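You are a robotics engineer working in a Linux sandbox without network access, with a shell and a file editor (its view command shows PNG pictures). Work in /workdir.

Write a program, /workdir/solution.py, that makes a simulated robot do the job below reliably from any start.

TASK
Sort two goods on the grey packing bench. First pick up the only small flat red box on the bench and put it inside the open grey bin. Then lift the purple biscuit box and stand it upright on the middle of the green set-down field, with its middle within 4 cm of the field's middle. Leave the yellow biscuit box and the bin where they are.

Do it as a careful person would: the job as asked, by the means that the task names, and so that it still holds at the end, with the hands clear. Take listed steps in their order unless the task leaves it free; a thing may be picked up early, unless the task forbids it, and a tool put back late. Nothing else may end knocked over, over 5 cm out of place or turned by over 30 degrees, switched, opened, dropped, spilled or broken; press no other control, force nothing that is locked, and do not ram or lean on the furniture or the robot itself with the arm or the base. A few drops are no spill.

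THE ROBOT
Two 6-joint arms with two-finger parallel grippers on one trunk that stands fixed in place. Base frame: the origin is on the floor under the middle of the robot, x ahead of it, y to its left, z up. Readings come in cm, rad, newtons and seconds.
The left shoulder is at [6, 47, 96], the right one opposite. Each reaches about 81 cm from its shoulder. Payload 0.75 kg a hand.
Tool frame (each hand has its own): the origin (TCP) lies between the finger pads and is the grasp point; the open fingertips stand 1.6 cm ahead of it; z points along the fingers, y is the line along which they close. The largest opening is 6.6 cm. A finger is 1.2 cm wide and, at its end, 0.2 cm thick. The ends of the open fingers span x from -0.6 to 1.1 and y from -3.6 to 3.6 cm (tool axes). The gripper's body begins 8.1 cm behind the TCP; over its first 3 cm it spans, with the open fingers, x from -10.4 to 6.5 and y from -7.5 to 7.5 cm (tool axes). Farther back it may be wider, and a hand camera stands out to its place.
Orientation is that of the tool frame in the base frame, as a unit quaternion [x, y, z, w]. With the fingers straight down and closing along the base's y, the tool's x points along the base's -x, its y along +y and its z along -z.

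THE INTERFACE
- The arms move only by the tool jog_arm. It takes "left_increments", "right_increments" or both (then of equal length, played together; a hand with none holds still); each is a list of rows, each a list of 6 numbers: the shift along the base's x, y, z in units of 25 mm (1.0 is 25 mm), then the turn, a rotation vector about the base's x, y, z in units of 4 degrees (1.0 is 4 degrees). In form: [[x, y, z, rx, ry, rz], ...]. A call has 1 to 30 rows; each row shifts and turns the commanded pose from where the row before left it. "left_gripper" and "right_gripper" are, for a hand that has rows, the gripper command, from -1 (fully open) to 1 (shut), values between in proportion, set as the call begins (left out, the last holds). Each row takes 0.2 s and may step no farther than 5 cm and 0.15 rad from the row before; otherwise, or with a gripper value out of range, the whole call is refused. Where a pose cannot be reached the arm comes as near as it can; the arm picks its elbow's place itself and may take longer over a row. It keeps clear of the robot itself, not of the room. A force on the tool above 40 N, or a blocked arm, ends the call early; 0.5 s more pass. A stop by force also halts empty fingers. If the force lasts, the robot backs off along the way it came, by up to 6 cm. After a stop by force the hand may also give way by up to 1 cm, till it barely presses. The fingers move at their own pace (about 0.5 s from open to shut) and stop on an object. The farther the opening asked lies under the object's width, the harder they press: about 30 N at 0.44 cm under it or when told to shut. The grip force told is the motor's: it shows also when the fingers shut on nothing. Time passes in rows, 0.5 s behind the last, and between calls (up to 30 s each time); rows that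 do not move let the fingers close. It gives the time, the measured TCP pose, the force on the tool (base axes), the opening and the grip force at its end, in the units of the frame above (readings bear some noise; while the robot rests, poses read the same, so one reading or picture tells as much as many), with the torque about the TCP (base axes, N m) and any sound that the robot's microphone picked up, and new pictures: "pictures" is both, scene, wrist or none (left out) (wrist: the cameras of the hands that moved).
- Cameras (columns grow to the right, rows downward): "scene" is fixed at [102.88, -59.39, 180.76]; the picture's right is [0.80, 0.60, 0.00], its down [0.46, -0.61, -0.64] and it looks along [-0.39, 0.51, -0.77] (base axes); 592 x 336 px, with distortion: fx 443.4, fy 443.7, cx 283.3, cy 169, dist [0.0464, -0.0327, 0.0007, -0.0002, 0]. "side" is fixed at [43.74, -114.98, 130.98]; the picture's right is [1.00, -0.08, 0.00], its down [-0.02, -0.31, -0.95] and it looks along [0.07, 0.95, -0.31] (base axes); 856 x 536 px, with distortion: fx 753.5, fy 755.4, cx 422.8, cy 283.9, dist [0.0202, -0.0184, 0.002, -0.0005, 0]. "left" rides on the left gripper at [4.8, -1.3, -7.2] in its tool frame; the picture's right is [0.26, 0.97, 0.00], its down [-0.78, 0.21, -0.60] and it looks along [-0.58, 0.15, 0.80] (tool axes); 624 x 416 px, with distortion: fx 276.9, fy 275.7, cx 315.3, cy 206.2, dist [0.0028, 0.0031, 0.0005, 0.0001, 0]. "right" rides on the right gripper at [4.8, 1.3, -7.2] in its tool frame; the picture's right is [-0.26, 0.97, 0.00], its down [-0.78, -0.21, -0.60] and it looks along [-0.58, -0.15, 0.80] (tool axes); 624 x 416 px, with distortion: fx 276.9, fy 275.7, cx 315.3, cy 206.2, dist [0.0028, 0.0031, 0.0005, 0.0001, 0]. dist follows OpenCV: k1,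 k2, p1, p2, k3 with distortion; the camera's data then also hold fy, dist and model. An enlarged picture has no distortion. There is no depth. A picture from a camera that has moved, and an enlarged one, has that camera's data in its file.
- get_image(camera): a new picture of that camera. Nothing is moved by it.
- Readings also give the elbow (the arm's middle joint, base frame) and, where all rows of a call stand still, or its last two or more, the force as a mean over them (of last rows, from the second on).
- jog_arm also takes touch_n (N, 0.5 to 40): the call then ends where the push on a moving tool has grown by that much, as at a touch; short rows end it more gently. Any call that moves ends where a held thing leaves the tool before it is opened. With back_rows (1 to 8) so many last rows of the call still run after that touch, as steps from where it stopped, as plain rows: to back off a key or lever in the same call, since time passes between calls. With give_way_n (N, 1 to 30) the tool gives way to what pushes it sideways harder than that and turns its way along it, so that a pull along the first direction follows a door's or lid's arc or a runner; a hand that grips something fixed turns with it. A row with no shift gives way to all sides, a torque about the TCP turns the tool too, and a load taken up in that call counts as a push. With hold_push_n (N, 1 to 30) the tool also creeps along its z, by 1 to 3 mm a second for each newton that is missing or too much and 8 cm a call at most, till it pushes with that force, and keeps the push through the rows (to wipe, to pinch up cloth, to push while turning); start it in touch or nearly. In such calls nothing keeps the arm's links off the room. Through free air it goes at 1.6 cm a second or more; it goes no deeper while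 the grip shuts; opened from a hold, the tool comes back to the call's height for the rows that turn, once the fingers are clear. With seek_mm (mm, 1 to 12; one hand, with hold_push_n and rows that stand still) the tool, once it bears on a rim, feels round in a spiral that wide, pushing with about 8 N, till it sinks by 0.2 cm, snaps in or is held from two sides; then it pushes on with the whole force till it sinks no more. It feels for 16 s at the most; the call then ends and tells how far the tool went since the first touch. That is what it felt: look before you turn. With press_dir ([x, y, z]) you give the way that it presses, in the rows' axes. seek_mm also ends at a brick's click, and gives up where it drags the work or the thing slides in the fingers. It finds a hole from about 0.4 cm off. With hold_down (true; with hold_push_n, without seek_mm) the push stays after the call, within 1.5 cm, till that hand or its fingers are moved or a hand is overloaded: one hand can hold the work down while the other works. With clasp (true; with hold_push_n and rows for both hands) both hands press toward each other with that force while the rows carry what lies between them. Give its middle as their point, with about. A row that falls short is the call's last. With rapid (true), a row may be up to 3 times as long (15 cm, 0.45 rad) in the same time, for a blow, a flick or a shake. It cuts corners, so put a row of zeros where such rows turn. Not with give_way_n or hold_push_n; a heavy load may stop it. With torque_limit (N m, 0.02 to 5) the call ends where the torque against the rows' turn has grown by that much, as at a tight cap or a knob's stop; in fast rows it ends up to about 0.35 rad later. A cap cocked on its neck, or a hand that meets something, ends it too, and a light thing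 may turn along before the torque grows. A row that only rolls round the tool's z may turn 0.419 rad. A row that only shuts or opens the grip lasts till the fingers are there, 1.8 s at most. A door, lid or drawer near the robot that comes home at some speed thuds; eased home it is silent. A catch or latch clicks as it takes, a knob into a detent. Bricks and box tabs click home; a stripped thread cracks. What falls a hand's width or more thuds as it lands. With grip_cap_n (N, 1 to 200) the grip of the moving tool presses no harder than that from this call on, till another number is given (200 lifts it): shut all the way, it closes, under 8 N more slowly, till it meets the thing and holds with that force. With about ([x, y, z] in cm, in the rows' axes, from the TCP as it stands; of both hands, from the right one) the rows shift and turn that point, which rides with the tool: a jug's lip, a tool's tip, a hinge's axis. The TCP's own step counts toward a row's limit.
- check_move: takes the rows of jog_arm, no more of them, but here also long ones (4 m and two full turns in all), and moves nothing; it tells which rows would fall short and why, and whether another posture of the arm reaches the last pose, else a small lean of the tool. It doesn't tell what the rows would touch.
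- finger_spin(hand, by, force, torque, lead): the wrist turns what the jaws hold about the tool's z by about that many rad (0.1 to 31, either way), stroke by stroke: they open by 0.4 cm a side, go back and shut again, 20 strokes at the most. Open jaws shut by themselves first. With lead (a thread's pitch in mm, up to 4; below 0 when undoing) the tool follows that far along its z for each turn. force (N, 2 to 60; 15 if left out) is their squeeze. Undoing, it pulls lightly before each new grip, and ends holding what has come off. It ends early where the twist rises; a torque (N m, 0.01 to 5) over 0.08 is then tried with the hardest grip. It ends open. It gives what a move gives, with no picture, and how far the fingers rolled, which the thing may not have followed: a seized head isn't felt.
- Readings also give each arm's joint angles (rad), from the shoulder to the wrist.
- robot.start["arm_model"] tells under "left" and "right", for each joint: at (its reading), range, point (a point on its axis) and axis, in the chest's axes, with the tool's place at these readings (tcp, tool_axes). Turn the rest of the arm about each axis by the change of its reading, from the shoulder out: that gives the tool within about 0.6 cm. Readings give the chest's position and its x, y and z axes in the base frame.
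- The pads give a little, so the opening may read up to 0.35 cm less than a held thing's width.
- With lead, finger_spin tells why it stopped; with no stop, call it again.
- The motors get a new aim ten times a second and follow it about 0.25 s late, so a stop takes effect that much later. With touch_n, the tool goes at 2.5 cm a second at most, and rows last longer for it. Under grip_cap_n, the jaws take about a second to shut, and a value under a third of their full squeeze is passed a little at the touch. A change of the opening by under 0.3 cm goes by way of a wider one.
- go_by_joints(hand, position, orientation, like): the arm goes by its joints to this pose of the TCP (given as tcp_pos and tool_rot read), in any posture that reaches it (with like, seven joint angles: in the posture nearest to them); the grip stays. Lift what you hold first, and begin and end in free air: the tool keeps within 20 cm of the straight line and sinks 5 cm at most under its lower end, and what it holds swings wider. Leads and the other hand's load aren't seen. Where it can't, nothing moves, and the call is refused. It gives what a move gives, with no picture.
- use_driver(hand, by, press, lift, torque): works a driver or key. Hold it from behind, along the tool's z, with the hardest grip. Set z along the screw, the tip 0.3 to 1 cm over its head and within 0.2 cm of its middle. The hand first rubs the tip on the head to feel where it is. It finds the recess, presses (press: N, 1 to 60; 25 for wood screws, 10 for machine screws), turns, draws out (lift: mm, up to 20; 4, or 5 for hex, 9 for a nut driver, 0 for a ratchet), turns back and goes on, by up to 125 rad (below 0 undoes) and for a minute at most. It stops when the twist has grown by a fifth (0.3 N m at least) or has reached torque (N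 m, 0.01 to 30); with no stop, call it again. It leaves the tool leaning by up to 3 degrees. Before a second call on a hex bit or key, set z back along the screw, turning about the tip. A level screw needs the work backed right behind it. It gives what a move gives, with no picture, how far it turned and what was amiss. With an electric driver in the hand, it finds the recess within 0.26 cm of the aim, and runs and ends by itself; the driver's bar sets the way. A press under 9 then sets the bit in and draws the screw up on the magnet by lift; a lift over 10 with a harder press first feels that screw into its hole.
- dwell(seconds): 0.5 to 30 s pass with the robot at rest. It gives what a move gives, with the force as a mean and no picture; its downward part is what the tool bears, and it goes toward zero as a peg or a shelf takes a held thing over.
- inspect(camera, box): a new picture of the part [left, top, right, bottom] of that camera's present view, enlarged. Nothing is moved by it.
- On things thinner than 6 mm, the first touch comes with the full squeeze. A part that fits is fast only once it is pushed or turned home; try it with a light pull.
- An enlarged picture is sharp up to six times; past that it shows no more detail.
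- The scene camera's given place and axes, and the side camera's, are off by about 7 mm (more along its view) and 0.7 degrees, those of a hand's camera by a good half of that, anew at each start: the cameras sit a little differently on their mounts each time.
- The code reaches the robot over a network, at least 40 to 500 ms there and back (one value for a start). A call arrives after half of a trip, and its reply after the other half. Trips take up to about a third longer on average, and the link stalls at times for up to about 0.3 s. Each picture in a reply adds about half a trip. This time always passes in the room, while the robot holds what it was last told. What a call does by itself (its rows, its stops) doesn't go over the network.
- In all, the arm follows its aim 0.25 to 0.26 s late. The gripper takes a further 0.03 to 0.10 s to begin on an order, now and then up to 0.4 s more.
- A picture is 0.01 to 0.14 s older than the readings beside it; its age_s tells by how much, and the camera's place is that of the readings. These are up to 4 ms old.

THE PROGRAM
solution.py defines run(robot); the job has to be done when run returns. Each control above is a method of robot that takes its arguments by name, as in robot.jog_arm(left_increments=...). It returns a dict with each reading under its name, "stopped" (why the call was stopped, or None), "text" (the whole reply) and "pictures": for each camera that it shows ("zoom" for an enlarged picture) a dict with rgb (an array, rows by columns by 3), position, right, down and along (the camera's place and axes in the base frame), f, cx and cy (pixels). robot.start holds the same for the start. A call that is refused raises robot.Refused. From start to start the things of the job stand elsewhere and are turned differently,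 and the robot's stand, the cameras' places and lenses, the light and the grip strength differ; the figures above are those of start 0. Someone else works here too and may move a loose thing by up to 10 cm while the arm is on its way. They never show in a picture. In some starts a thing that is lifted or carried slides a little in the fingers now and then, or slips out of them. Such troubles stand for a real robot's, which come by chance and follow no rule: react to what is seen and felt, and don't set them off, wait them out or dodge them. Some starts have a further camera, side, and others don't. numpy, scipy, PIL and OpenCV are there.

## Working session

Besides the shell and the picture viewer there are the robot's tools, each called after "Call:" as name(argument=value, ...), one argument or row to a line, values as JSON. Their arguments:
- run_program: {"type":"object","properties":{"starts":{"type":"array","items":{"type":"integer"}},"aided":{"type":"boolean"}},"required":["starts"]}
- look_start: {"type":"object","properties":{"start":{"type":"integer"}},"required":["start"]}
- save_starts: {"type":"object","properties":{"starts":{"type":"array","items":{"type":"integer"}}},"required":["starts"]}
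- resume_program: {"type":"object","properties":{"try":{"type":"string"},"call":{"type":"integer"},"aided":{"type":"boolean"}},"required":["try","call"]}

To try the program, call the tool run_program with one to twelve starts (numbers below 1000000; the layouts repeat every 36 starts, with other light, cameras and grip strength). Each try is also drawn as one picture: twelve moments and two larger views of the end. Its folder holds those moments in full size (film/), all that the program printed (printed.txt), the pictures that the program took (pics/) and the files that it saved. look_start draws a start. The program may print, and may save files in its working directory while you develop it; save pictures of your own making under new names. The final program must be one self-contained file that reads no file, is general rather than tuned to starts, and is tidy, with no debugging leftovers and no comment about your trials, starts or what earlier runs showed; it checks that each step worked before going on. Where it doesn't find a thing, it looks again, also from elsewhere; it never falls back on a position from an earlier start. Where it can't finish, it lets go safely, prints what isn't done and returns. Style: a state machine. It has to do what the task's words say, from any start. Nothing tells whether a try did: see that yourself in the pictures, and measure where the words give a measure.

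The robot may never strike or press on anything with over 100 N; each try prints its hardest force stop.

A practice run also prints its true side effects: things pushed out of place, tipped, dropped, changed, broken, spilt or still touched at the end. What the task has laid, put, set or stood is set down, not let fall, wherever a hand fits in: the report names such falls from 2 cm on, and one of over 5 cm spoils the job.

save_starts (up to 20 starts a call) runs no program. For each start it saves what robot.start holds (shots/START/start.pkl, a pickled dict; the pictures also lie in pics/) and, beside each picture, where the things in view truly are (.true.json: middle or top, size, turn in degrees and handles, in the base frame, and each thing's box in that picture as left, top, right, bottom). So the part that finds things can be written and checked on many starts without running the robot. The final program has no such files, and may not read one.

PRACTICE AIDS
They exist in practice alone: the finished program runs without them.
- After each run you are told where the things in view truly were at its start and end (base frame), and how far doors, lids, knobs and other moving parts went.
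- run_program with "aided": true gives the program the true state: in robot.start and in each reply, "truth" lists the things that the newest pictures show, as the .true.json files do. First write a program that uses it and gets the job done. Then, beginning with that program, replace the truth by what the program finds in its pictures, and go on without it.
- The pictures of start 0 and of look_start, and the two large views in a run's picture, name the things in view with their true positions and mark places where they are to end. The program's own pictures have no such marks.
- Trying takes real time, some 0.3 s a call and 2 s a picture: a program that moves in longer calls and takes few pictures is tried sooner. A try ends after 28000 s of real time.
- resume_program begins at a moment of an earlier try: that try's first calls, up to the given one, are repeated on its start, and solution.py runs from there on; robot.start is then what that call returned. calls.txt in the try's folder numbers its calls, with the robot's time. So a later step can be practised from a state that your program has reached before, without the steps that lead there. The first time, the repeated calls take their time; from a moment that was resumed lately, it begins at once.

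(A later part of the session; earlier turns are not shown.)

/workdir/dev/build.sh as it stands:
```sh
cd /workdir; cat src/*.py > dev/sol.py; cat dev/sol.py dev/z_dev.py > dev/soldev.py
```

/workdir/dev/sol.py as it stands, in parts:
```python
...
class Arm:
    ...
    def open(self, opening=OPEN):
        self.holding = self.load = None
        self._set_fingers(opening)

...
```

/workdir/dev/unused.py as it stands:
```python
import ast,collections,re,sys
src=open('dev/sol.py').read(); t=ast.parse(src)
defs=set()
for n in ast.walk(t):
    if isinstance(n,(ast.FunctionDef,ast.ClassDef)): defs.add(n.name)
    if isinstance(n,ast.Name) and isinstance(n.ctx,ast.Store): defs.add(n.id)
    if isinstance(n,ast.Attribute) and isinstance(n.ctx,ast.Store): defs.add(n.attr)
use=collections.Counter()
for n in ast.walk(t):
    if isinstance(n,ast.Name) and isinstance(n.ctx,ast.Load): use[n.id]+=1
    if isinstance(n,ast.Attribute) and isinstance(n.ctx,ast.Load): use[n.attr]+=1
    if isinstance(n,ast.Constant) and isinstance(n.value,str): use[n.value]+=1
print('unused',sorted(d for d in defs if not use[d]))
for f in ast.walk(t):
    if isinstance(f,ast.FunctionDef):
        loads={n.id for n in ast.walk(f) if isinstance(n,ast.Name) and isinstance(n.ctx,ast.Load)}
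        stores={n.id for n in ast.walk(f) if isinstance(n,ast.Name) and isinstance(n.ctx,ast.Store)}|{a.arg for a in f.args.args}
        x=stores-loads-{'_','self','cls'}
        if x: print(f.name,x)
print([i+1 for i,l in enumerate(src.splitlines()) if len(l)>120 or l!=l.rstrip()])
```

```bash
cd /workdir; head -60 runs/030_start1008/trace.txt; echo; grep -n "" runs/029_start1008/trace.txt | sed -n 20,75p
```

```text
   swing left [0 1 3 3 2 2]
   swing right [2 3 2 2 4 1]
STATE survey #2 t=2
   #3 7 l n20 at [ 27.96  53.66 113.77] err [-0.06 -0.15  0.05] dq [-3  1 -3 -3  8  3] way +-+-++ F [10.3, 1.4, 5.6] o 6.57
   #5 12 r n18 at [ 28.04 -53.92 113.58] err [ 0.02 -0.11 -0.13] dq [ 0  3  2 -5 -1 -2] way --+-+- F [11.4, -2.6, 8.5] o 6.59
  goods #8 scene {'biscuit': '[51.86 -4.89 82.  ] yaw -2 tilt 0.0', 'red': '[51.81 -4.85 88.5 ] yaw 88 tilt 0.0'}
  find_bin #8 [70.97 24.04 81.25] yaw 79 tilt 0.0 q 0.94
  find_field #8 [ 64.57 -13.06  76.5 ] yaw 89 tilt 0.0 q 0.96
STATE pinch_red #8 t=12
  plan pinch right cost 3.9 at [51.6  -9.99 88.5 ] z [0.04 1.   0.  ] grip [-5.15  0.    0.  ] [1. 0. 0.] box [51.81 -4.85 88.5 ] yaw 88 tilt 0.0
   #9 32 r n23 at [ 51.11 -21.04  93.46] err [-0.03 -0.06 -0.04] dq [-1 -2  0 -8 -3  2] way ++-+-- F [-16.0, -3.6, 5.6] o 6.59
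  refit #10 right ['red', 'biscuit'] [52.98 -6.49 89.22] yaw 87 tilt 3.9 d [ 1.17 -1.64  0.72] match [1. 1.] [87, 60] mount [ 0.19 -0.16  0.03]
  reframe scene [ 0.69 -0.98  0.43] now [ 0.69 -0.98  0.  ]
  compare_cameras #11 [0.99 0.99] [83, 91]
   #12 37 r n9 at [ 52.45 -15.08  88.99] err [-0.03  0.04 -0.01] dq [ 1 -4  2 -4 -6  1] way ++-+-+ F [-15.5, -5.1, 7.2] o 6.59
  refit #13 right ['red', 'biscuit'] [53.21 -6.66 89.2 ] yaw 87 tilt 4.4 d [ 0.23 -0.17 -0.01] match [0.99 1.  ] [93, 38] mount [ 0.2  -0.15  0.01]
   #14 40 r n7 at [ 52.98 -11.64  89.37] err [0.04 0.16 0.01] dq [ 2  3 -8 -2 -2  7] way ++-+-+ F [-16.5, -7.8, 7.1] o 6.59
   #16 fingers right 0.0 1.9 26.1
   #17 46 r n8 at [ 52.94 -11.52  94.8 ] err [-0.15  0.01 -0.47] dq [ 1  4  6 -3 -2 -2] way +-+--+ F [13.1, 4.2, -11.3] o 1.88
STATE check_lift #17 t=46
  hold #18 red  d [ 0.19  0.02 -0.15] [ 0.1  -0.38 -0.11] [0.89] [66] o 1.88 down [-0.08 -1.   -0.02]
STATE route_red #18 t=46
  find_bin #19 [71.74 23.45 81.25] yaw 79 tilt 0.0 q 0.94
  plan hand_over right cost 0.1 at [ 39.69  -4.21 105.97] z [-0.51  0.86  0.  ] grip [-4.99 -0.22 -0.03] [1.   0.01 0.  ] box [ 37.   0. 106.] yaw 120 tilt 0.0
  plan hand_over left cost 6.0 at [ 35.94   4.1  106.  ] z [-0.26 -0.97  0.  ] grip [ 4.08 -1.13  0.  ] [-0.71  0.71  0.  ] box [ 37.   0. 106.] yaw 120 tilt 0.0
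STATE pass_red #19 t=46
   #20 71 r n9 at [ 39.46  -4.15 105.61] err [-0.23  0.06 -0.36] dq [  3  -1   7 -10  -3   0] way +---++ F [-2.1, -0.4, -8.8] o 1.88
  hold #21 red  d [0.23 0.01 0.15] [-0.03  1.67  0.02] [0.97] [73] o 1.88 down [-0.01 -1.    0.01]
   #22 76 l n19 at [ 35.27  19.53 110.08] err [ 0.    0.   -0.31] dq [ 0  2  2  8 -4  2] way -++--+ F [2.9, 2.0, 5.9] o 6.57
  refit #23 left ['red'] [ 34.88   0.94 104.57] yaw 121 tilt 6.0 d [-1.61  0.87 -1.04] match [1.] [98] mount [-0.28 -0.13  0.45]
   #24 79 l n12 at [ 34.8    9.07 104.41] err [-0.02 -0.12 -0.08] dq [-3  0 -2  4 -7 -4] way -+---+ F [-10.9, 7.5, 1.3] o 6.57
  refit #25 left ['red'] [ 34.78   0.48 104.68] yaw 121 tilt 6.1 d [-0.1  -0.45  0.11] match [0.98] [89] mount [-0.2  -0.13  0.5 ]
   #26 82 l n8 at [ 33.68   4.54 104.49] err [ 0.02 -0.02 -0.04] dq [ 1  4 -7  8  4  2] way -+---+ F [-10.4, 9.5, 1.1] o 6.57
   #28 fingers left 0.0 1.86 25.4
   #29 fingers right 6.6 6.62 0.0
   #30 92 r n8 at [ 42.95 -10.11 106.15] err [-0.05  0.08 -0.2 ] dq [ 2  4 -5 -8  0  4] way -+--++ F [-20.5, -8.5, -0.4] o 6.62
   #31 96 r n21 at [ 27.99 -53.86 113.52] err [-0.03 -0.05 -0.19] dq [ 0  3  4 -3  1  0] way --+-++ F [11.0, -2.7, 9.1] o 6.62
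  hold #32 red  d [-0.1   0.    0.02] [ 0.28  0.55 -0.09] [1.] [49] o 1.86 down [0.12 0.99 0.02]
STATE route_red #32 t=96
  find_bin #33 [71.66 23.06 81.25] yaw 79 tilt 0.0 q 0.94
  plan lay left cost 4.7 at [71.37 27.01 86.78] z [ 0.73  0.07 -0.68] grip [ 4.17 -1.03  0.02] [-0.71  0.7  -0.  ] box [72.62 27.99 82.79] yaw -101 tilt 73.0
  plan hand_over left cost 0.0 at [ 28.81   4.13 106.02] z [-0.25 -0.97 -0.  ] grip [ 4.17 -1.03  0.02] [-0.71  0.7  -0.  ] box [ 30.   0. 106.] yaw 120 tilt 0.0
  plan hand_over right cost 20.3 at [ 32.27  -3.94 106.  ] z [-0.5   0.87  0.  ] grip [-4.55  0.    0.  ] [1. 0. 0.] box [ 30.   0. 106.] yaw 120 tilt 0.0
STATE lay_red #33 t=96
   swing left [ 1  0  1 -2  5  3]
  hold #37 red  d [-2.32 -0.02  1.49] [ 0.07 -2.62 -0.4 ] [0.98] [47] o 1.87 down [-0.67  0.29  0.68]
  find_bin #38 [71.66 23.06 81.25] yaw 78 tilt 0.0 q 0.88
  reframe scene [-1.44  0.34 -0.  ] now [-0.75 -0.64  0.  ]
  compare_load #39 scene [(0.89, 67), (0.89, 67), (0.24, 15), (0.99, 71), (0.88, 67)]
   !! jog_arm stopped in row 3 (left hand): the held thing left the tool; the commanded pose is now the measured one time: 141.4 left_tcp_pos: [71.06, 26.83, 98.76] left_tool_rot: [0.904, -0.144, 0.39, -0.097] left_ft_force: [-24.0, 9.7, -4.2] left_wrist_torque: [0.0, -0.29, -0.09] left_opening: 0.01 left_grip_force: 3.1 left_joint angles: [0.401, 0.749, 0.0, 0.878, 2.649, -0.812, 0.295] left_elbow: [28.75, 37.47,
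lay_red: the left arm was stopped: stopped in row 3 (left hand): the held thing left the tool; the commanded pose is now the measured one
STATE recover #40 t=141
   swing left [1 1 0 0 0 0]
   #43 fingers left 6.6 6.59 0.1
   #45 149 l n7 at [ 66.82  26.7  102.7 ] err [0.07 0.   0.07] dq [  1   5 -13  -7 -10   7] way --++-- F [22.8, -9.6, 2.5] o 6.59
   #46 151 l n9 at [ 66.7   26.45 110.99] err [-0.12 -0.25  0.29] dq [-4 -2 -4 -2 -2 -2] way -+---+ F [-24.3, 13.0, -11.4] o 6.59
   swing left [ 2 -2  4  0 -3  7]
STATE survey #50 t=158
  goods #54 scene {'biscuit': '[51.1  -5.52 82.  ] yaw -2 tilt 0.0'}
  find_bin #54 [70.21 23.92 81.25] yaw 78 tilt 0.0 q 0.87

20:STATE check_lift #17 t=46
21:  hold #18 red  d [ 0.19  0.02 -0.15] [ 0.1  -0.38 -0.11] [0.89] [66] o 1.88 down [-0.08 -1.   -0.02]
22:STATE route_red #18 t=46
23:  find_bin #19 [71.74 23.45 81.25] yaw 79 tilt 0.0 q 0.94
24:  plan hand_over right cost 0.1 at [ 39.69  -4.21 105.97] z [-0.51  0.86  0.  ] grip [-4.99 -0.22 -0.03] [1.   0.01 0.  ] box [ 37.   0. 106.] yaw 120 tilt 0.0
25:  plan hand_over left cost 6.0 at [ 35.94   4.1  106.  ] z [-0.26 -0.97  0.  ] grip [ 4.08 -1.13  0.  ] [-0.71  0.71  0.  ] box [ 37.   0. 106.] yaw 120 tilt 0.0
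26:STATE pass_red #19 t=46
27:   #20 71 r n9 at [ 39.46  -4.15 105.61] err [-0.23  0.06 -0.36] dq [  3  -1   7 -10  -3   0] way +---++ F [-2.1, -0.4, -8.8] o 1.88
28:  hold #21 red  d [0.23 0.01 0.15] [-0.03  1.67  0.02] [0.97] [73] o 1.88 down [-0.01 -1.    0.01]
29:   #22 76 l n19 at [ 35.27  19.53 110.08] err [ 0.    0.   -0.31] dq [ 0  2  2  8 -4  2] way -++--+ F [2.9, 2.0, 5.9] o 6.57
30:  refit #23 left ['red'] [ 34.88   0.94 104.57] yaw 121 tilt 6.0 d [-1.61  0.87 -1.04] match [1.] [98] mount [-0.28 -0.13  0.45]
31:   #24 79 l n12 at [ 34.8    9.07 104.41] err [-0.02 -0.12 -0.08] dq [-3  0 -2  4 -7 -4] way -+---+ F [-10.9, 7.5, 1.3] o 6.57
32:  refit #25 left ['red'] [ 34.78   0.48 104.68] yaw 121 tilt 6.1 d [-0.1  -0.45  0.11] match [0.98] [89] mount [-0.2  -0.13  0.5 ]
33:   #26 82 l n8 at [ 33.68   4.54 104.49] err [ 0.02 -0.02 -0.04] dq [ 1  4 -7  8  4  2] way -+---+ F [-10.4, 9.5, 1.1] o 6.57
34:   #28 fingers left 0.0 1.86 25.4
35:   #29 fingers right 6.6 6.62 0.0
36:   #30 92 r n8 at [ 42.95 -10.11 106.15] err [-0.05  0.08 -0.2 ] dq [ 2  4 -5 -8  0  4] way -+--++ F [-20.5, -8.5, -0.4] o 6.62
37:   #31 96 r n21 at [ 27.99 -53.86 113.52] err [-0.03 -0.05 -0.19] dq [ 0  3  4 -3  1  0] way --+-++ F [11.0, -2.7, 9.1] o 6.62
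38:  hold #32 red  d [-0.1   0.    0.02] [ 0.28  0.55 -0.09] [1.] [49] o 1.86 down [0.12 0.99 0.02]
39:STATE route_red #32 t=96
40:  find_bin #33 [71.66 23.06 81.25] yaw 79 tilt 0.0 q 0.94
41:  plan lay left cost 4.7 at [71.37 27.01 86.78] z [ 0.73  0.07 -0.68] grip [ 4.17 -1.03  0.02] [-0.71  0.7  -0.  ] box [72.62 27.99 82.79] yaw -101 tilt 73.0
42:  plan hand_over left cost 0.0 at [ 28.81   4.13 106.02] z [-0.25 -0.97 -0.  ] grip [ 4.17 -1.03  0.02] [-0.71  0.7  -0.  ] box [ 30.   0. 106.] yaw 120 tilt 0.0
43:  plan hand_over right cost 20.3 at [ 32.27  -3.94 106.  ] z [-0.5   0.87  0.  ] grip [-4.55  0.    0.  ] [1. 0. 0.] box [ 30.   0. 106.] yaw 120 tilt 0.0
44:STATE lay_red #33 t=96
45:   swing left [ 1  0  1 -2  5  3]
46:  hold #37 red  d [-2.32 -0.02  1.49] [ 0.07 -2.62 -0.4 ] [0.98] [47] o 1.87 down [-0.67  0.29  0.68]
47:  find_bin #38 [71.66 23.06 81.25] yaw 78 tilt 0.0 q 0.88
48:  reframe scene [-1.44  0.34 -0.  ] now [-0.75 -0.64  0.  ]
49:  compare_load #39 scene [(0.89, 67), (0.89, 67), (0.24, 15), (0.99, 71), (0.88, 67)]
50:lay_red: the box has slid in the fingers
51:STATE recover #39 t=108
52:  hold #42 red  d [ 0.36 -0.01  0.45] [-0.33  4.68  0.21] [0.98] [52] o 1.87 down [-0.67  0.28  0.69]
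53:   #43 116 l n4 at [ 71.5   27.   100.83] err [ 0.08 -0.06 -0.27] dq [ 0  7 -6 -2 -1 -4] way ++---+ F [-27.4, 10.6, -7.4] o 1.87
54:STATE route_red #43 t=116
55:  find_bin #44 [70.29 23.79 81.25] yaw 80 tilt 0.0 q 0.90
56:  plan lay left cost 2.2 at [70.12 27.12 89.11] z [ 0.61 -0.4  -0.68] grip [ 6.96 -0.75 -0.05] [-0.74  0.67  0.  ] box [70.39 24.36 82.68] yaw 80 tilt 67.0
57:STATE lay_red #44 t=116
58:   !! jog_arm stopped in row 4 (left hand): the held thing left the tool; the commanded pose is now the measured one time: 118.3 left_tcp_pos: [72.44, 29.59, 102.18] left_tool_rot: [0.888, -0.162, 0.398, -0.166] left_ft_force: [6.0, -2.6, 3.0] left_wrist_torque: [0.24, 0.24, 0.19] left_opening: 0.0 left_grip_force: 4.6 left_joint angles: [0.384, 0.778, 0.0, 0.742, 2.555, -0.913, 0.213] left_elbow: [29.39, 37.74, 1
59:lay_red: the left arm was stopped: stopped in row 4 (left hand): the held thing left the tool; the commanded pose is now the measured one
60:STATE recover #45 t=118
61:   #47 fingers left 6.6 6.61 0.1
62:   #49 125 l n7 at [ 67.75  28.07 107.77] err [-0.13 -0.32  1.94] dq [ -4 -16 -26 -14  -9   9] way --++-- F [24.5, -10.8, 4.9] o 6.61
63:   #50 127 l n9 at [ 65.13  28.37 117.92] err [-0.32 -0.4   2.14] dq [ -5 -11 -40 -14  -5  10] way -----+ F [-1.4, 2.2, -9.0] o 6.61
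64:   #51 129 l n4 at [ 65.43  28.49 117.32] err [-0.02 -0.29  1.55] dq [ -3   1 -42  -7  -5   5] way +++++- F [4.5, -2.7, 8.3] o 6.61
65:   #52 130 l n4 at [ 65.44  28.69 117.09] err [-0.02 -0.09  1.32] dq [  0   3 -42  -9 -12   3] way +-+++- F [23.8, -11.8, 13.2] o 6.61
66:   #53 132 l n4 at [ 65.55  28.76 116.65] err [ 0.09 -0.01  0.87] dq [  2   1 -24  -6   0   3] way +-+++- F [26.1, -13.2, 12.1] o 6.61
67:   swing left [ 5  0  4 -3 -3  3]
68:STATE survey #57 t=139
69:  goods #61 scene {'biscuit': '[51.11 -5.52 82.  ] yaw -2 tilt 0.0'}
70:  find_bin #61 [70.41 23.61 81.25] yaw 80 tilt 0.0 q 0.90
71:STATE grip_biscuit #61 t=139
72:  plan move_biscuit right cost 1.3 at [49.11 -5.45 84.5 ] z [ 0.67 -0.03 -0.74] grip [-2.   0.   2.5] [ 0.67  0.   -0.74] box [51.11 -5.52 82.  ] yaw -2 tilt 0.0
73:  plan move_biscuit right cost 0.5 at [ 61.83 -13.67  84.5 ] z [ 0.67 -0.01 -0.74] grip [-2.   0.   2.5] [ 0.67  0.   -0.74] box [ 63.83 -13.7   82.  ] yaw -1 tilt 0.0
74:   #62 152 r n27 at [48.7  -5.15 95.3 ] err [ 0.08  0.28 -0.2 ] dq [  4  10  -6 -12  -4   6] way ++---- F [-13.1, -19.2, -2.2] o 6.62
75:  refit #63 right ['biscuit'] [52.05 -6.14 81.44] yaw -5 tilt 1.6 d [ 0.95 -0.62 -0.56] match [1.] [88] mount [ 0.19 -0.16  0.03]
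```

```bash
cd /workdir; cat src/d_motion.py
```

```text
# -------------------------------------------------------------------------- motion


class Setback(Exception):
    """A step has not worked; the message says how."""


def low_ways(side, start, goal):
    """Ways of one leg on which the tool turns evenly and hardly rises: straight, or bowed to one side."""
    end = tool_pose(side, goal)
    dx, dy, _ = end.p - tool_pose(side, start).p
    for rise, aside in itertools.product((0.0, 2.0), (0, 2.5, -2.5, 5, -5, 8, -8, 12, -12)):
        leg = line(side, start, end, 2.8, rot_z(np.arctan2(dy, dx)) @ [0, aside, rise])
        if leg and np.allclose(leg[-1], goal, atol=0.01) and min(abs(q[4]) for q in leg) > STRAIGHT_WRIST:
            yield [leg]


def joint_ways(side, start, goal):
    """Ways whose legs go by the joints: the direct one, then higher ones, then wider ones."""
    def raised(q, by):
        return [np.maximum(q - [0, by, 0, 0, 0, 0], JOINT_LOW + 0.1)] if by else []

    def some_via():
        via = start + (goal - start) * chance.random(6) + chance.normal(0, 0.3, 6) - [0, 0.35, 0, 0, 0, 0]
        return np.clip(via, JOINT_LOW + [0.2, 0.2, 0.9, 0.2, 0.2, 0.2], JOINT_HIGH - 0.2)

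    def length(stops):
        return np.linalg.norm(np.diff(stops, axis=0) * [3, 3, 2, 1, 1, 0.5], axis=1).sum()

    chance = np.random.default_rng(0)
    ends = [([start] + raised(start, first), raised(goal, last) + [goal])
            for first, last in itertools.product((0, 0.15, 0.35, 0.6), repeat=2)]
    higher = [head + tail for head, tail in ends]
    wider = [head + [some_via()] + tail for head, tail in 20 * ends]
    for stops in sorted(higher, key=length) + sorted(wider, key=length):
        yield [sweep(side, a, b) for a, b in zip(stops, stops[1:])]


class Space:
    """What one arm, with the thing in its hand, has to keep clear of."""
    WANTED = 4.5

    def __init__(self, side, solids, opening=OPEN, load=None):
        self.side, self.loaded = side, load is not None
        self.points = np.vstack([hand_points(opening)] + ([load.edge_points()] if load else []))
        self.centres = np.array([[solid.p] for solid in solids])
        self.halves = np.array([[solid.size / 2] for solid in solids])
        self.axes = np.array([solid.R for solid in solids])

    def gap(self, points):
        outside = np.maximum(np.abs((points - self.centres) @ self.axes) - self.halves, 0)
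        return np.sqrt(np.einsum("ijk,ijk->ij", outside, outside).min())

    def room(self, q):
        """The gap in that posture; none if the wrist is over the waist or the hand meets the forearm."""
        tool, elbow, wrist = chain(self.side, q)
        forearm = forearm_points(elbow, wrist)
        if (wrist - SHOULDER[self.side]) @ rot_z(q[0])[:, 0] < 7.0:
            return 0.0
        if abs(q[4]) > 1.4 and clearance(tool.to_own(forearm), HAND_BODY[:3]) < 0.8:
            return 0.0
        return self.gap(np.vstack([tool.to_base(self.points), forearm]))

    def route(self, start, goal):
        """Legs, each a list of postures, that lead from start to goal with less room only near the two ends."""
        ends = [(tool_pose(self.side, q).p, self.room(q)) for q in (start, goal)]

        def free(q, widening):
            place = tool_pose(self.side, q).p
            least = min(room + widening * np.linalg.norm(place - end) for end, room in ends)
            return self.room(q) > min(least, self.WANTED) - 0.6

        kinds = [(low_ways, 0.25), (low_ways, 0.12)] if self.loaded else []
        for ways, widening in kinds + [(joint_ways, 0.25), (joint_ways, 0.12), (joint_ways, 0.0)]:
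            for legs in ways(self.side, start, goal):
                if all(free(q, widening) for leg in legs for q in leg):
                    return legs
        raise Setback(f"the {self.side} arm has no free way")


class Arm:
    """One arm. Its joints trail their command, so the command is made to lead them.

    `holding` names the box in its hand, and `load` is that box in the tool's frame.
    """

    def __init__(self, robot, side):
        self.robot, self.side = robot, side
        self.holding = self.load = None
        self._read(robot.start)
        self._forget_command()

    def _read(self, reply):
        self.q = np.delete(reply[f"{self.side}_joint angles"], 2) * JOINT_SIGNS[self.side]
        self.tool = tool_pose(self.side, self.q)
        self.opening = reply[f"{self.side}_opening"]

    def _forget_command(self):
        self.aim, self.way, self.extra = self.q, np.ones(6, int), np.zeros((2, 6))
        self.aim_known = False

    def _lead(self, q):
        """How far ahead of q the command has to be, for the way that each joint is turning."""
        tool, elbow, wrist = chain(self.side, q)
        hand, out = (tool.p + wrist) / 2, rot_z(q[0])[:, 0]
        far, near = (hand - SHOULDER[self.side]) @ out, (hand - elbow) @ out
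        usual = np.array([[-0.004, -0.0009 * far, -0.007 - 0.00033 * near, -0.005, -0.005, -0.005],
                          [0.004, 0.0117 - 0.00033 * far, 0.003, 0.005, 0.005, 0.005]])
        return (usual + self.extra)[self.way, range(6)]

    def _aims(self, path):
        aims, mark = [], self.q
        for q in path:
            moved = np.abs(q - mark) > 0.0009
            self.way, mark = np.where(moved, q > mark, self.way).astype(int), np.where(moved, q, mark)
            aims.append(q + self._lead(q))
        return aims

    def _take(self, reply, goal):
        self._read(reply)
        if reply["stopped"] or np.linalg.norm(self.tool.p - tool_pose(self.side, goal).p) > 4.5:
            self._forget_command()
            raise Setback(f"the {self.side} arm was stopped: {reply['stopped'] or 'it fell short'}")

    def _jog(self, rows, **options):
        return self.robot.jog_arm(**{f"{self.side}_increments": np.asarray(rows, float).tolist()}, **options)

    def follow(self, path):
        rows, pose = [], tool_pose(self.side, self.aim)
        for q, aim in zip(path, self._aims(path)):
            last, pose = pose, tool_pose(self.side, aim)
            shift, turn = pose.p - last.p, turn_between(last.R, pose.R)
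            parts = int(max(np.linalg.norm(shift) / 4.8, np.linalg.norm(turn) / 0.145)) + 1
            rows += [(q, np.concatenate([shift / 2.5, np.degrees(turn) / 4]) / parts)] * parts
        self.aim = aim
        for first in range(0, len(rows), 30):
            goals, increments = zip(*rows[first:first + 30])
            self._take(self._jog(increments), goals[-1])

    def swing(self, goal):
        """Go by the joints. Unlike rows, this is sure of a straight wrist and sets the command anew."""
        self.aim_known = True
        for q in np.linspace(self.q, goal, int(np.abs(goal - self.q).max() / 0.9) + 2)[1:]:
            aim = self._aims([q])[0]
            pose = tool_pose(self.side, aim)
            reply = self.robot.go_by_joints(hand=self.side, position=pose.p.tolist(),
                                            orientation=Rotation.from_matrix(pose.R).as_quat().tolist(),
                                            like=np.insert(aim * JOINT_SIGNS[self.side], 2, 0).tolist())
            self.aim = aim
            self._take(reply, q)

    def travel(self, goal, space):
        if np.abs(goal - self.q).max() < 0.03:
            return
        self.extra[:] = 0
        for leg in space.route(self.q, goal):
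            if min(abs(q[4]) for q in leg) > STRAIGHT_WRIST or np.abs(leg[-1] - self.q)[3:].max() < 0.3:
                self.follow(leg)
                continue
            try:
                self.swing(leg[-1])
            except self.robot.Refused:
                self.follow(sweep(self.side, self.q, leg[-1]))

    def straight(self, goal, step=1.2, within=None):
        """Move the tool along a line, and then correct it until it is that near the goal."""
        for _ in range(4 if within else 1):
            path = line(self.side, self.q, goal, step)
            if path is None:
                raise Setback(f"the {self.side} arm cannot reach")
            self.follow(path)
            self.extra[self.way, range(6)] += 0.7 * np.clip(self.aim - self.q - self._lead(self.q), -0.02, 0.02)
            if within and np.linalg.norm(self.tool.p - goal.p) < within:
                return

    def feel(self, start, shift, point, step=0.6):
        """Move from start by shift in small steps, until that point of the tool is held up.

        Returns how far it got by then, or None if nothing was in the way.
        """
        length, ahead = np.linalg.norm(shift), unit(shift)
        for gone in np.linspace(0, length, int(np.ceil(length / step)) + 1)[1:]:
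            goal, learnt = start.shifted(gone * ahead), self.extra.copy()
            for _ in range(2):
                self.straight(goal)
                short = (goal.to_base(point) - self.tool.to_base(point)) @ ahead
                if short < 0.3:
                    break
            else:
                self.extra = learnt
                self.follow([self.q])
                return gone - short
        return None

    def sink(self, start, point, expected, beyond=3.5):
        """Feel downward for a support. Friction too can hold the tool up, so an early stop is tried again."""
        gone = 0.0
        for attempt in range(6):
            further = self.feel(start.shifted(-gone * UP), -(expected + beyond - gone) * UP, point)
            if further is None:
                raise Setback("nothing bears the box")
            gone += further
            if gone > expected - 1.0 or (attempt and further < 0.2):
                break
        return gone

    def _set_fingers(self, opening, **options):
        """Command that opening, and wait until the fingers have come to rest."""
        options[f"{self.side}_gripper"] = 1 - 2 * opening / OPEN
        for _ in range(4):
            before = self.opening
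            self._take(self._jog(np.zeros((5, 6)), **options), self.q)
            if abs(self.opening - opening) < 0.1 or abs(self.opening - before) < 0.05:
                return

    def shut(self, force):
        self._set_fingers(0.0, grip_cap_n=force)

    def open(self, opening=OPEN):
        self.holding = self.load = None
        self._set_fingers(opening)

    def carried(self):
        return self.tool @ self.load

    def bite(self):
        """How far the fingertips reach over the nearest edge of the held box."""
        inside = self.load.size / 2 - np.abs(self.load.to_own([0, 0, TIP]))
        return np.delete(inside, self.load.size.argmin()).min()

    def refresh(self):
        """Read the arm anew and, after a stop, give it a known command again."""
        self._read(self.robot.dwell(seconds=0.5))
        if not self.aim_known:
            self.swing(self.q)
```

```bash
cd /workdir; sh dev/build.sh; cp dev/soldev.py solution.py; wc -l dev/sol.py; python -c "import ast;ast.parse(open('solution.py').read())"; python dev/unused.py
```

```text
1706 dev/sol.py
unused ['_', '__matmul__']
_learn_mount {'evidence'}
[]
```

Call:
run_program(
  starts=[2016,2019,2022,2025,2028,2031,2034,2037,2040,2043,2046,2049],
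)

```text
start 2016: the program ran to its end; ended at 191 s after 117 calls; force stops 0; side effects: none; picture: runs/031_start2016/film.png
truly, at the start (base frame, cm): small red box middle [52.2, -5.9, 88.5], turned 88.0 degrees; grey order bin middle [70.7, 23.5, 81.2], turned 169.0 degrees; biscuit box middle [52.2, -5.9, 82.0], turned -2.0 degrees; green set-down field top [64.5, -13.0, 76.5], turned -90.0 degrees
truly, at the end (base frame, cm): small red box middle [70.4, 22.6, 78.0], turned -102.0 degrees; grey order bin middle [70.7, 23.5, 81.2], turned 169.0 degrees; biscuit box middle [64.8, -13.4, 82.0], turned 15.0 degrees; green set-down field top [64.5, -13.0, 76.5], turned -90.0 degrees
truly, parts that move: start button slides from 0 (shut) to 5 (open) mm: -0 at the start, -0 to -0 on the way, -0 at the end; stop button slides from 0 (shut) to 5 (open) mm: -0 at the start, -0 to -0 on the way, -0 at the end; shipping box lid turns from 0 (shut) to 112 (open) degrees: -0 at the start, -0 to -0 on the way, -0 at the end; jog button slides from 0 (shut) to 5 (open) mm: -0 at the start, -0 to -0 on the way, -0 at the end; main switch turns from 0 (shut) to 90 (open) degrees: 90 at the start, 90 to 90 on the way, 90 at the end; reset button slides from 0 (shut) to 5 (open) mm: -0 at the start, -0 to -0 on the way, -0 at the end; lane selector turns from -60 (shut) to 60 (open) degrees: -60 at the start, -60 to -60 on the way, -60 at the end
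The red box is in the bin and the purple box stands on the field.
su pir chl ror par ror lar su grb chl stb su t=190

start 2019: the program ran to its end; ended at 258 s after 165 calls; force stops 0; side effects: none; picture: runs/031_start2019/film.png
truly, at the start (base frame, cm): small red box middle [48.0, -2.4, 88.5], turned -81.0 degrees; grey order bin middle [49.9, 22.5, 81.2], turned 27.0 degrees; biscuit box middle [48.0, -2.4, 82.0], turned -171.0 degrees; green set-down field top [59.5, -23.0, 76.5], turned -90.0 degrees
truly, at the end (base frame, cm): small red box middle [50.8, 22.0, 78.0], turned -62.0 degrees; grey order bin middle [49.9, 22.5, 81.2], turned 27.0 degrees; biscuit box middle [59.6, -23.2, 82.0], turned -179.0 degrees; green set-down field top [59.5, -23.0, 76.5], turned -90.0 degrees; biscuit box middle [57.0, 57.7, 82.0], turned -84.0 degrees
truly, parts that move: shipping box lid turns from 0 (shut) to 112 (open) degrees: -0 at the start, -0 to -0 on the way, -0 at the end; start button slides from 0 (shut) to 5 (open) mm: -0 at the start, -0 to -0 on the way, -0 at the end; stop button slides from 0 (shut) to 5 (open) mm: -0 at the start, -0 to -0 on the way, -0 at the end; main switch turns from 0 (shut) to 90 (open) degrees: 90 at the start, 90 to 90 on the way, 90 at the end; jog button slides from 0 (shut) to 5 (open) mm: -0 at the start, -0 to -0 on the way, -0 at the end; lane selector turns from -60 (shut) to 60 (open) degrees: -60 at the start, -60 to -60 on the way, -60 at the end; reset button slides from 0 (shut) to 5 (open) mm: -0 at the start, -0 to -0 on the way, -0 at the end
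The red box is in the bin and the purple box stands on the field.
su pir chl ror par ror lar su grb chl stb su grb chl stb su t=257

start 2022: the program ran to its end; ended at 257 s after 157 calls; force stops 0; side effects: none; picture: runs/031_start2022/film.png
truly, at the start (base frame, cm): small red box middle [27.2, -20.0, 88.5], turned -114.0 degrees; grey order bin middle [34.5, 16.1, 81.2], turned 85.0 degrees; biscuit box middle [27.2, -20.0, 82.0], turned 156.0 degrees; green set-down field top [54.5, -13.0, 76.5], turned -90.0 degrees
truly, at the end (base frame, cm): small red box middle [35.0, 16.7, 78.0], turned 174.0 degrees; grey order bin middle [34.5, 16.1, 81.2], turned 85.0 degrees; biscuit box middle [55.5, -11.8, 82.0], turned 74.0 degrees; green set-down field top [54.5, -13.0, 76.5], turned -90.0 degrees; biscuit box middle [48.1, 54.0, 82.0], turned -84.0 degrees
truly, parts that move: start button slides from 0 (shut) to 5 (open) mm: -0 at the start, -0 to -0 on the way, -0 at the end; stop button slides from 0 (shut) to 5 (open) mm: -0 at the start, -0 to -0 on the way, -0 at the end; shipping box lid turns from 0 (shut) to 112 (open) degrees: -0 at the start, -0 to -0 on the way, -0 at the end; jog button slides from 0 (shut) to 5 (open) mm: -0 at the start, -0 to -0 on the way, -0 at the end; main switch turns from 0 (shut) to 90 (open) degrees: 90 at the start, 90 to 90 on the way, 90 at the end; lane selector turns from -60 (shut) to 60 (open) degrees: -60 at the start, -60 to -60 on the way, -60 at the end; reset button slides from 0 (shut) to 5 (open) mm: -0 at the start, -0 to -0 on the way, -0 at the end
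grip_biscuit: the right arm was stopped: stopped in row 8 (right hand): the held thing left the tool; the commanded pose is now the measured one
grip_biscuit: the purple box is no longer where the right hand saw it
The red box is in the bin and the purple box stands on the field.
su pir chl ror lar su grb re su grb re su grb chl stb su t=256

start 2025: the program ran to its end; ended at 417 s after 234 calls; force stops 0; side effects: none; picture: runs/031_start2025/film.png
truly, at the start (base frame, cm): small red box middle [52.3, -1.3, 88.5], turned 59.0 degrees; grey order bin middle [51.6, 25.1, 81.2], turned 120.0 degrees; biscuit box middle [52.3, -1.3, 82.0], turned -31.0 degrees; green set-down field top [59.5, -18.0, 76.5], turned -90.0 degrees
truly, at the end (base frame, cm): small red box middle [52.9, 25.1, 78.0], turned -157.0 degrees; grey order bin middle [51.6, 25.1, 81.2], turned 120.0 degrees; biscuit box middle [60.0, -18.0, 82.0], turned 1.0 degrees; green set-down field top [59.5, -18.0, 76.5], turned -90.0 degrees; biscuit box middle [57.0, 57.6, 82.0], turned -84.0 degrees
truly, parts that move: reset button slides from 0 (shut) to 5 (open) mm: -0 at the start, -0 to -0 on the way, -0 at the end; jog button slides from 0 (shut) to 5 (open) mm: -0 at the start, -0 to -0 on the way, -0 at the end; emergency stop knob slides from 0 (shut) to 13 (open) mm: 0 at the start, 0 to 0 on the way, 0 at the end; stop button slides from 0 (shut) to 5 (open) mm: -0 at the start, -0 to -0 on the way, -0 at the end; front clamp lever turns from -25 (shut) to 25 (open) degrees: -25 at the start, -25 to -25 on the way, -25 at the end; start button slides from 0 (shut) to 5 (open) mm: -0 at the start, -0 to -0 on the way, -0 at the end; back clamp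 lever turns from -25 (shut) to 25 (open) degrees: -25 at the start, -25 to -25 on the way, -25 at the end; direction selector turns from -45 (shut) to 45 (open) degrees: 45 at the start, 45 to 45 on the way, 45 at the end
The purple box has slid in the fingers and is put back.
check_lift: the left arm was stopped: stopped in row 1 (left hand): the held thing left the tool; the commanded pose is now the measured one
grip_biscuit: the purple box is no longer where the left hand saw it
The red box is in the bin and the purple box stands on the field.
su pir chl ror par ror lar su grb chl re su grb re su grb chl stb su grb chl stb su t=417

start 2028: the program ran to its end; ended at 205 s after 122 calls; force stops 0; side effects: none; picture: runs/031_start2028/film.png
truly, at the start (base frame, cm): small red box middle [37.3, -16.2, 88.5], turned -69.0 degrees; grey order bin middle [59.1, 19.4, 81.2], turned -19.0 degrees; biscuit box middle [37.3, -16.2, 82.0], turned -159.0 degrees; green set-down field top [64.5, -18.0, 76.5], turned -90.0 degrees
truly, at the end (base frame, cm): small red box middle [60.6, 24.3, 78.0], turned -105.0 degrees; grey order bin middle [59.1, 19.4, 81.2], turned -19.0 degrees; biscuit box middle [64.7, -18.4, 82.0], turned 179.0 degrees; green set-down field top [64.5, -18.0, 76.5], turned -90.0 degrees; biscuit box middle [56.0, 49.0, 82.0], turned -84.0 degrees
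truly, parts that move: check scale tare button slides from 0 (shut) to 2 (open) mm: -0 at the start, -0 to -0 on the way, -0 at the end; shipping box lid turns from 0 (shut) to 112 (open) degrees: -0 at the start, -0 to -0 on the way, -0 at the end; start button slides from 0 (shut) to 5 (open) mm: -0 at the start, -0 to -0 on the way, -0 at the end; stop button slides from 0 (shut) to 5 (open) mm: -0 at the start, -0 to -0 on the way, -0 at the end; main switch turns from 0 (shut) to 90 (open) degrees: 90 at the start, 90 to 90 on the way, 90 at the end; jog button slides from 0 (shut) to 5 (open) mm: -0 at the start, -0 to -0 on the way, -0 at the end; lane selector turns from -60 (shut) to 60 (open) degrees: -60 at the start, -60 to -60 on the way, -60 at the end; reset button slides from 0 (shut) to 5 (open) mm: -0 at the start, -0 to -0 on the way, -0 at the end
grip_biscuit: the purple box is no longer where the right hand saw it
The red box is in the bin and the purple box stands on the field.
su pir chl ror lar su grb re su grb chl stb su t=204

start 2031: the program ran to its end; ended at 169 s after 97 calls; force stops 0; side effects: none; picture: runs/031_start2031/film.png
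truly, at the start (base frame, cm): small red box middle [41.7, -8.0, 88.5], turned -176.0 degrees; grey order bin middle [44.3, 33.6, 81.2], turned -131.0 degrees; biscuit box middle [41.7, -8.0, 82.0], turned 94.0 degrees; green set-down field top [59.5, -18.0, 76.5], turned -90.0 degrees
truly, at the end (base frame, cm): small red box middle [44.6, 33.5, 78.0], turned -44.0 degrees; grey order bin middle [44.3, 33.6, 81.2], turned -131.0 degrees; biscuit box middle [59.9, -17.7, 82.0], turned 74.0 degrees; green set-down field top [59.5, -18.0, 76.5], turned -90.0 degrees; biscuit box middle [57.0, 61.9, 82.0], turned -84.0 degrees
truly, parts that move: shipping box lid turns from 0 (shut) to 112 (open) degrees: -0 at the start, -0 to -0 on the way, -0 at the end; start button slides from 0 (shut) to 5 (open) mm: -0 at the start, -0 to -0 on the way, -0 at the end; stop button slides from 0 (shut) to 5 (open) mm: -0 at the start, -0 to -0 on the way, -0 at the end; main switch turns from 0 (shut) to 90 (open) degrees: 90 at the start, 90 to 90 on the way, 90 at the end; jog button slides from 0 (shut) to 5 (open) mm: -0 at the start, -0 to -0 on the way, -0 at the end; lane selector turns from -60 (shut) to 60 (open) degrees: -60 at the start, -60 to -60 on the way, -60 at the end; reset button slides from 0 (shut) to 5 (open) mm: -0 at the start, -0 to -0 on the way, -0 at the end
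The red box is in the bin and the purple box stands on the field.
su pir chl ror lar su grb chl stb su t=168

start 2034: the program ran to its end; ended at 175 s after 112 calls; force stops 0; side effects: none; picture: runs/031_start2034/film.png
truly, at the start (base frame, cm): small red box middle [53.1, -15.7, 88.5], turned -17.0 degrees; grey order bin middle [51.5, 26.2, 81.2], turned -145.0 degrees; biscuit box middle [53.1, -15.7, 82.0], turned -107.0 degrees; green set-down field top [64.5, -23.0, 76.5], turned -90.0 degrees
truly, at the end (base frame, cm): small red box middle [49.4, 30.2, 78.0], turned -60.0 degrees; grey order bin middle [51.6, 26.1, 81.2], turned -145.0 degrees; biscuit box middle [64.8, -23.7, 82.0], turned -122.0 degrees; green set-down field top [64.5, -23.0, 76.5], turned -90.0 degrees
truly, parts that move: shipping box lid turns from 0 (shut) to 112 (open) degrees: -0 at the start, -0 to -0 on the way, -0 at the end; start button slides from 0 (shut) to 5 (open) mm: -0 at the start, -0 to -0 on the way, -0 at the end; stop button slides from 0 (shut) to 5 (open) mm: -0 at the start, -0 to -0 on the way, -0 at the end
The red box is in the bin and the purple box stands on the field.
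su pir chl ror lar su grb chl stb su t=174

start 2037: the program ran to its end; ended at 149 s after 97 calls; force stops 0; side effects: none; picture: runs/031_start2037/film.png
truly, at the start (base frame, cm): small red box middle [45.9, -18.4, 88.5], turned -63.0 degrees; grey order bin middle [46.4, 31.0, 81.2], turned -87.0 degrees; biscuit box middle [45.9, -18.4, 82.0], turned -153.0 degrees; green set-down field top [59.5, -18.0, 76.5], turned -90.0 degrees
truly, at the end (base frame, cm): small red box middle [43.4, 30.5, 78.0], turned 5.0 degrees; grey order bin middle [46.4, 31.0, 81.2], turned -87.0 degrees; biscuit box middle [59.8, -17.6, 82.0], turned -179.0 degrees; green set-down field top [59.5, -18.0, 76.5], turned -90.0 degrees; biscuit box middle [57.0, 52.2, 82.0], turned -84.0 degrees
truly, parts that move: check scale tare button slides from 0 (shut) to 2 (open) mm: -0 at the start, -0 to -0 on the way, -0 at the end; shipping box lid turns from 0 (shut) to 112 (open) degrees: -0 at the start, -0 to -0 on the way, -0 at the end; start button slides from 0 (shut) to 5 (open) mm: -0 at the start, -0 to -0 on the way, -0 at the end; stop button slides from 0 (shut) to 5 (open) mm: -0 at the start, -0 to -0 on the way, -0 at the end; main switch turns from 0 (shut) to 90 (open) degrees: 90 at the start, 90 to 90 on the way, 90 at the end; jog button slides from 0 (shut) to 5 (open) mm: -0 at the start, -0 to -0 on the way, -0 at the end; lane selector turns from -60 (shut) to 60 (open) degrees: -60 at the start, -60 to -60 on the way, -60 at the end; reset button slides from 0 (shut) to 5 (open) mm: -0 at the start, -0 to -0 on the way, -0 at the end
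The red box is in the bin and the purple box stands on the field.
su pir chl ror lar su grb chl stb su t=148

start 2040: the program ran to its end; ended at 196 s after 122 calls; force stops 0; side effects: none; picture: runs/031_start2040/film.png
truly, at the start (base frame, cm): small red box middle [40.7, -8.8, 88.5], turned 122.0 degrees; grey order bin middle [45.2, 17.3, 81.2], turned -160.0 degrees; biscuit box middle [40.7, -8.8, 82.0], turned 33.0 degrees; green set-down field top [59.5, -18.0, 76.5], turned -90.0 degrees
truly, at the end (base frame, cm): small red box middle [45.1, 13.1, 78.0], turned 108.0 degrees; grey order bin middle [45.2, 17.3, 81.2], turned -160.0 degrees; biscuit box middle [59.8, -18.1, 82.0], turned 0.0 degrees; green set-down field top [59.5, -18.0, 76.5], turned -90.0 degrees; biscuit box middle [53.6, 49.0, 82.0], turned -84.0 degrees
truly, parts that move: shipping box lid turns from 0 (shut) to 112 (open) degrees: -0 at the start, -0 to -0 on the way, -0 at the end; start button slides from 0 (shut) to 5 (open) mm: -0 at the start, -0 to -0 on the way, -0 at the end; stop button slides from 0 (shut) to 5 (open) mm: -0 at the start, -0 to -0 on the way, -0 at the end; main switch turns from 0 (shut) to 90 (open) degrees: 90 at the start, 90 to 90 on the way, 90 at the end; jog button slides from 0 (shut) to 5 (open) mm: -0 at the start, -0 to -0 on the way, -0 at the end; lane selector turns from -60 (shut) to 60 (open) degrees: -60 at the start, -60 to -60 on the way, -60 at the end; reset button slides from 0 (shut) to 5 (open) mm: -0 at the start, -0 to -0 on the way, -0 at the end
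grip_biscuit: the purple box is no longer where the right hand saw it
The red box is in the bin and the purple box stands on the field.
su pir chl ror lar su grb re su grb chl stb su t=195

start 2043: the program ran to its end; ended at 190 s after 125 calls; force stops 0; side effects: none; picture: runs/031_start2043/film.png
truly, at the start (base frame, cm): small red box middle [51.9, -17.0, 88.5], turned 102.0 degrees; grey order bin middle [62.3, 22.4, 81.2], turned -6.0 degrees; biscuit box middle [51.9, -17.0, 82.0], turned 12.0 degrees; green set-down field top [59.5, -13.0, 76.5], turned -90.0 degrees
truly, at the end (base frame, cm): small red box middle [61.6, 27.0, 78.0], turned 105.0 degrees; grey order bin middle [62.3, 22.4, 81.2], turned -6.0 degrees; biscuit box middle [60.0, -13.6, 82.0], turned -3.0 degrees; green set-down field top [59.5, -13.0, 76.5], turned -90.0 degrees; biscuit box middle [57.0, 49.4, 82.0], turned -84.0 degrees
truly, parts that move: shipping box lid turns from 0 (shut) to 112 (open) degrees: -0 at the start, -0 to -0 on the way, -0 at the end; start button slides from 0 (shut) to 5 (open) mm: -0 at the start, -0 to -0 on the way, -0 at the end; stop button slides from 0 (shut) to 5 (open) mm: -0 at the start, -0 to -0 on the way, -0 at the end; main switch turns from 0 (shut) to 90 (open) degrees: 90 at the start, 90 to 90 on the way, 90 at the end; jog button slides from 0 (shut) to 5 (open) mm: -0 at the start, -0 to -0 on the way, -0 at the end; lane selector turns from -60 (shut) to 60 (open) degrees: -60 at the start, -60 to -60 on the way, -60 at the end; reset button slides from 0 (shut) to 5 (open) mm: -0 at the start, -0 to -0 on the way, -0 at the end
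lay_red: the place is out of reach
The red box is in the bin and the purple box stands on the field.
su pir chl ror lar re ror lar su grb chl stb su t=189

start 2046: the program ran to its end; ended at 205 s after 134 calls; force stops 0; side effects: none; picture: runs/031_start2046/film.png
truly, at the start (base frame, cm): small red box middle [25.0, -7.0, 88.5], turned 153.0 degrees; grey order bin middle [34.9, 17.0, 81.2], turned -99.0 degrees; biscuit box middle [25.0, -7.0, 82.0], turned 63.0 degrees; green set-down field top [54.5, -13.0, 76.5], turned -90.0 degrees
truly, at the end (base frame, cm): small red box middle [30.3, 17.5, 78.0], turned 175.0 degrees; grey order bin middle [34.9, 17.0, 81.2], turned -99.0 degrees; biscuit box middle [54.5, -13.1, 82.0], turned -1.0 degrees; green set-down field top [54.5, -13.0, 76.5], turned -90.0 degrees; biscuit box middle [45.4, 54.0, 82.0], turned -84.0 degrees
truly, parts that move: shipping box lid turns from 0 (shut) to 112 (open) degrees: -0 at the start, -0 to -0 on the way, -0 at the end; start button slides from 0 (shut) to 5 (open) mm: -0 at the start, -0 to -0 on the way, -0 at the end; stop button slides from 0 (shut) to 5 (open) mm: -0 at the start, -0 to -0 on the way, -0 at the end; main switch turns from 0 (shut) to 90 (open) degrees: 90 at the start, 90 to 90 on the way, 90 at the end; jog button slides from 0 (shut) to 5 (open) mm: -0 at the start, -0 to -0 on the way, -0 at the end; reset button slides from 0 (shut) to 5 (open) mm: -0 at the start, -0 to -0 on the way, -0 at the end; lane selector turns from -60 (shut) to 60 (open) degrees: -60 at the start, -60 to -60 on the way, -60 at the end
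lay_red: the bin has been moved
The red box is in the bin and the purple box stands on the field.
su pir chl ror par ror lar re ror lar su grb chl stb su t=204

start 2049: the program ran to its end; ended at 299 s after 177 calls; force stops 0; side effects: none; picture: runs/031_start2049/film.png
truly, at the start (base frame, cm): small red box middle [40.3, -19.1, 88.5], turned 87.0 degrees; grey order bin middle [45.9, 21.4, 81.2], turned 157.0 degrees; biscuit box middle [40.3, -19.1, 82.0], turned -3.0 degrees; green set-down field top [64.5, -23.0, 76.5], turned -90.0 degrees
truly, at the end (base frame, cm): small red box middle [45.4, 23.4, 78.0], turned 71.0 degrees; grey order bin middle [45.9, 21.4, 81.2], turned 157.0 degrees; biscuit box middle [64.7, -23.2, 82.0], turned 0.0 degrees; green set-down field top [64.5, -23.0, 76.5], turned -90.0 degrees
truly, parts that move: start button slides from 0 (shut) to 5 (open) mm: -0 at the start, -0 to -0 on the way, -0 at the end; stop button slides from 0 (shut) to 5 (open) mm: -0 at the start, -0 to -0 on the way, -0 at the end; shipping box lid turns from 0 (shut) to 112 (open) degrees: -0 at the start, -0 to -0 on the way, -0 at the end; main switch turns from 0 (shut) to 90 (open) degrees: 90 at the start, 90 to 90 on the way, 90 at the end; jog button slides from 0 (shut) to 5 (open) mm: -0 at the start, -0 to -0 on the way, -0 at the end; lane selector turns from -60 (shut) to 60 (open) degrees: -60 at the start, -60 to -60 on the way, -60 at the end; reset button slides from 0 (shut) to 5 (open) mm: -0 at the start, -0 to -0 on the way, -0 at the end
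stand_biscuit: the right arm was stopped: stopped in row 11 (right hand): the held thing left the tool; the commanded pose is now the measured one
grip_biscuit: the right arm was stopped: stopped in row 8 (right hand): the held thing left the tool; the commanded pose is now the measured one
The red box is in the bin and the purple box stands on the field.
su pir chl ror par ror lar su grb chl stb re su grb re su grb chl stb su t=298
```

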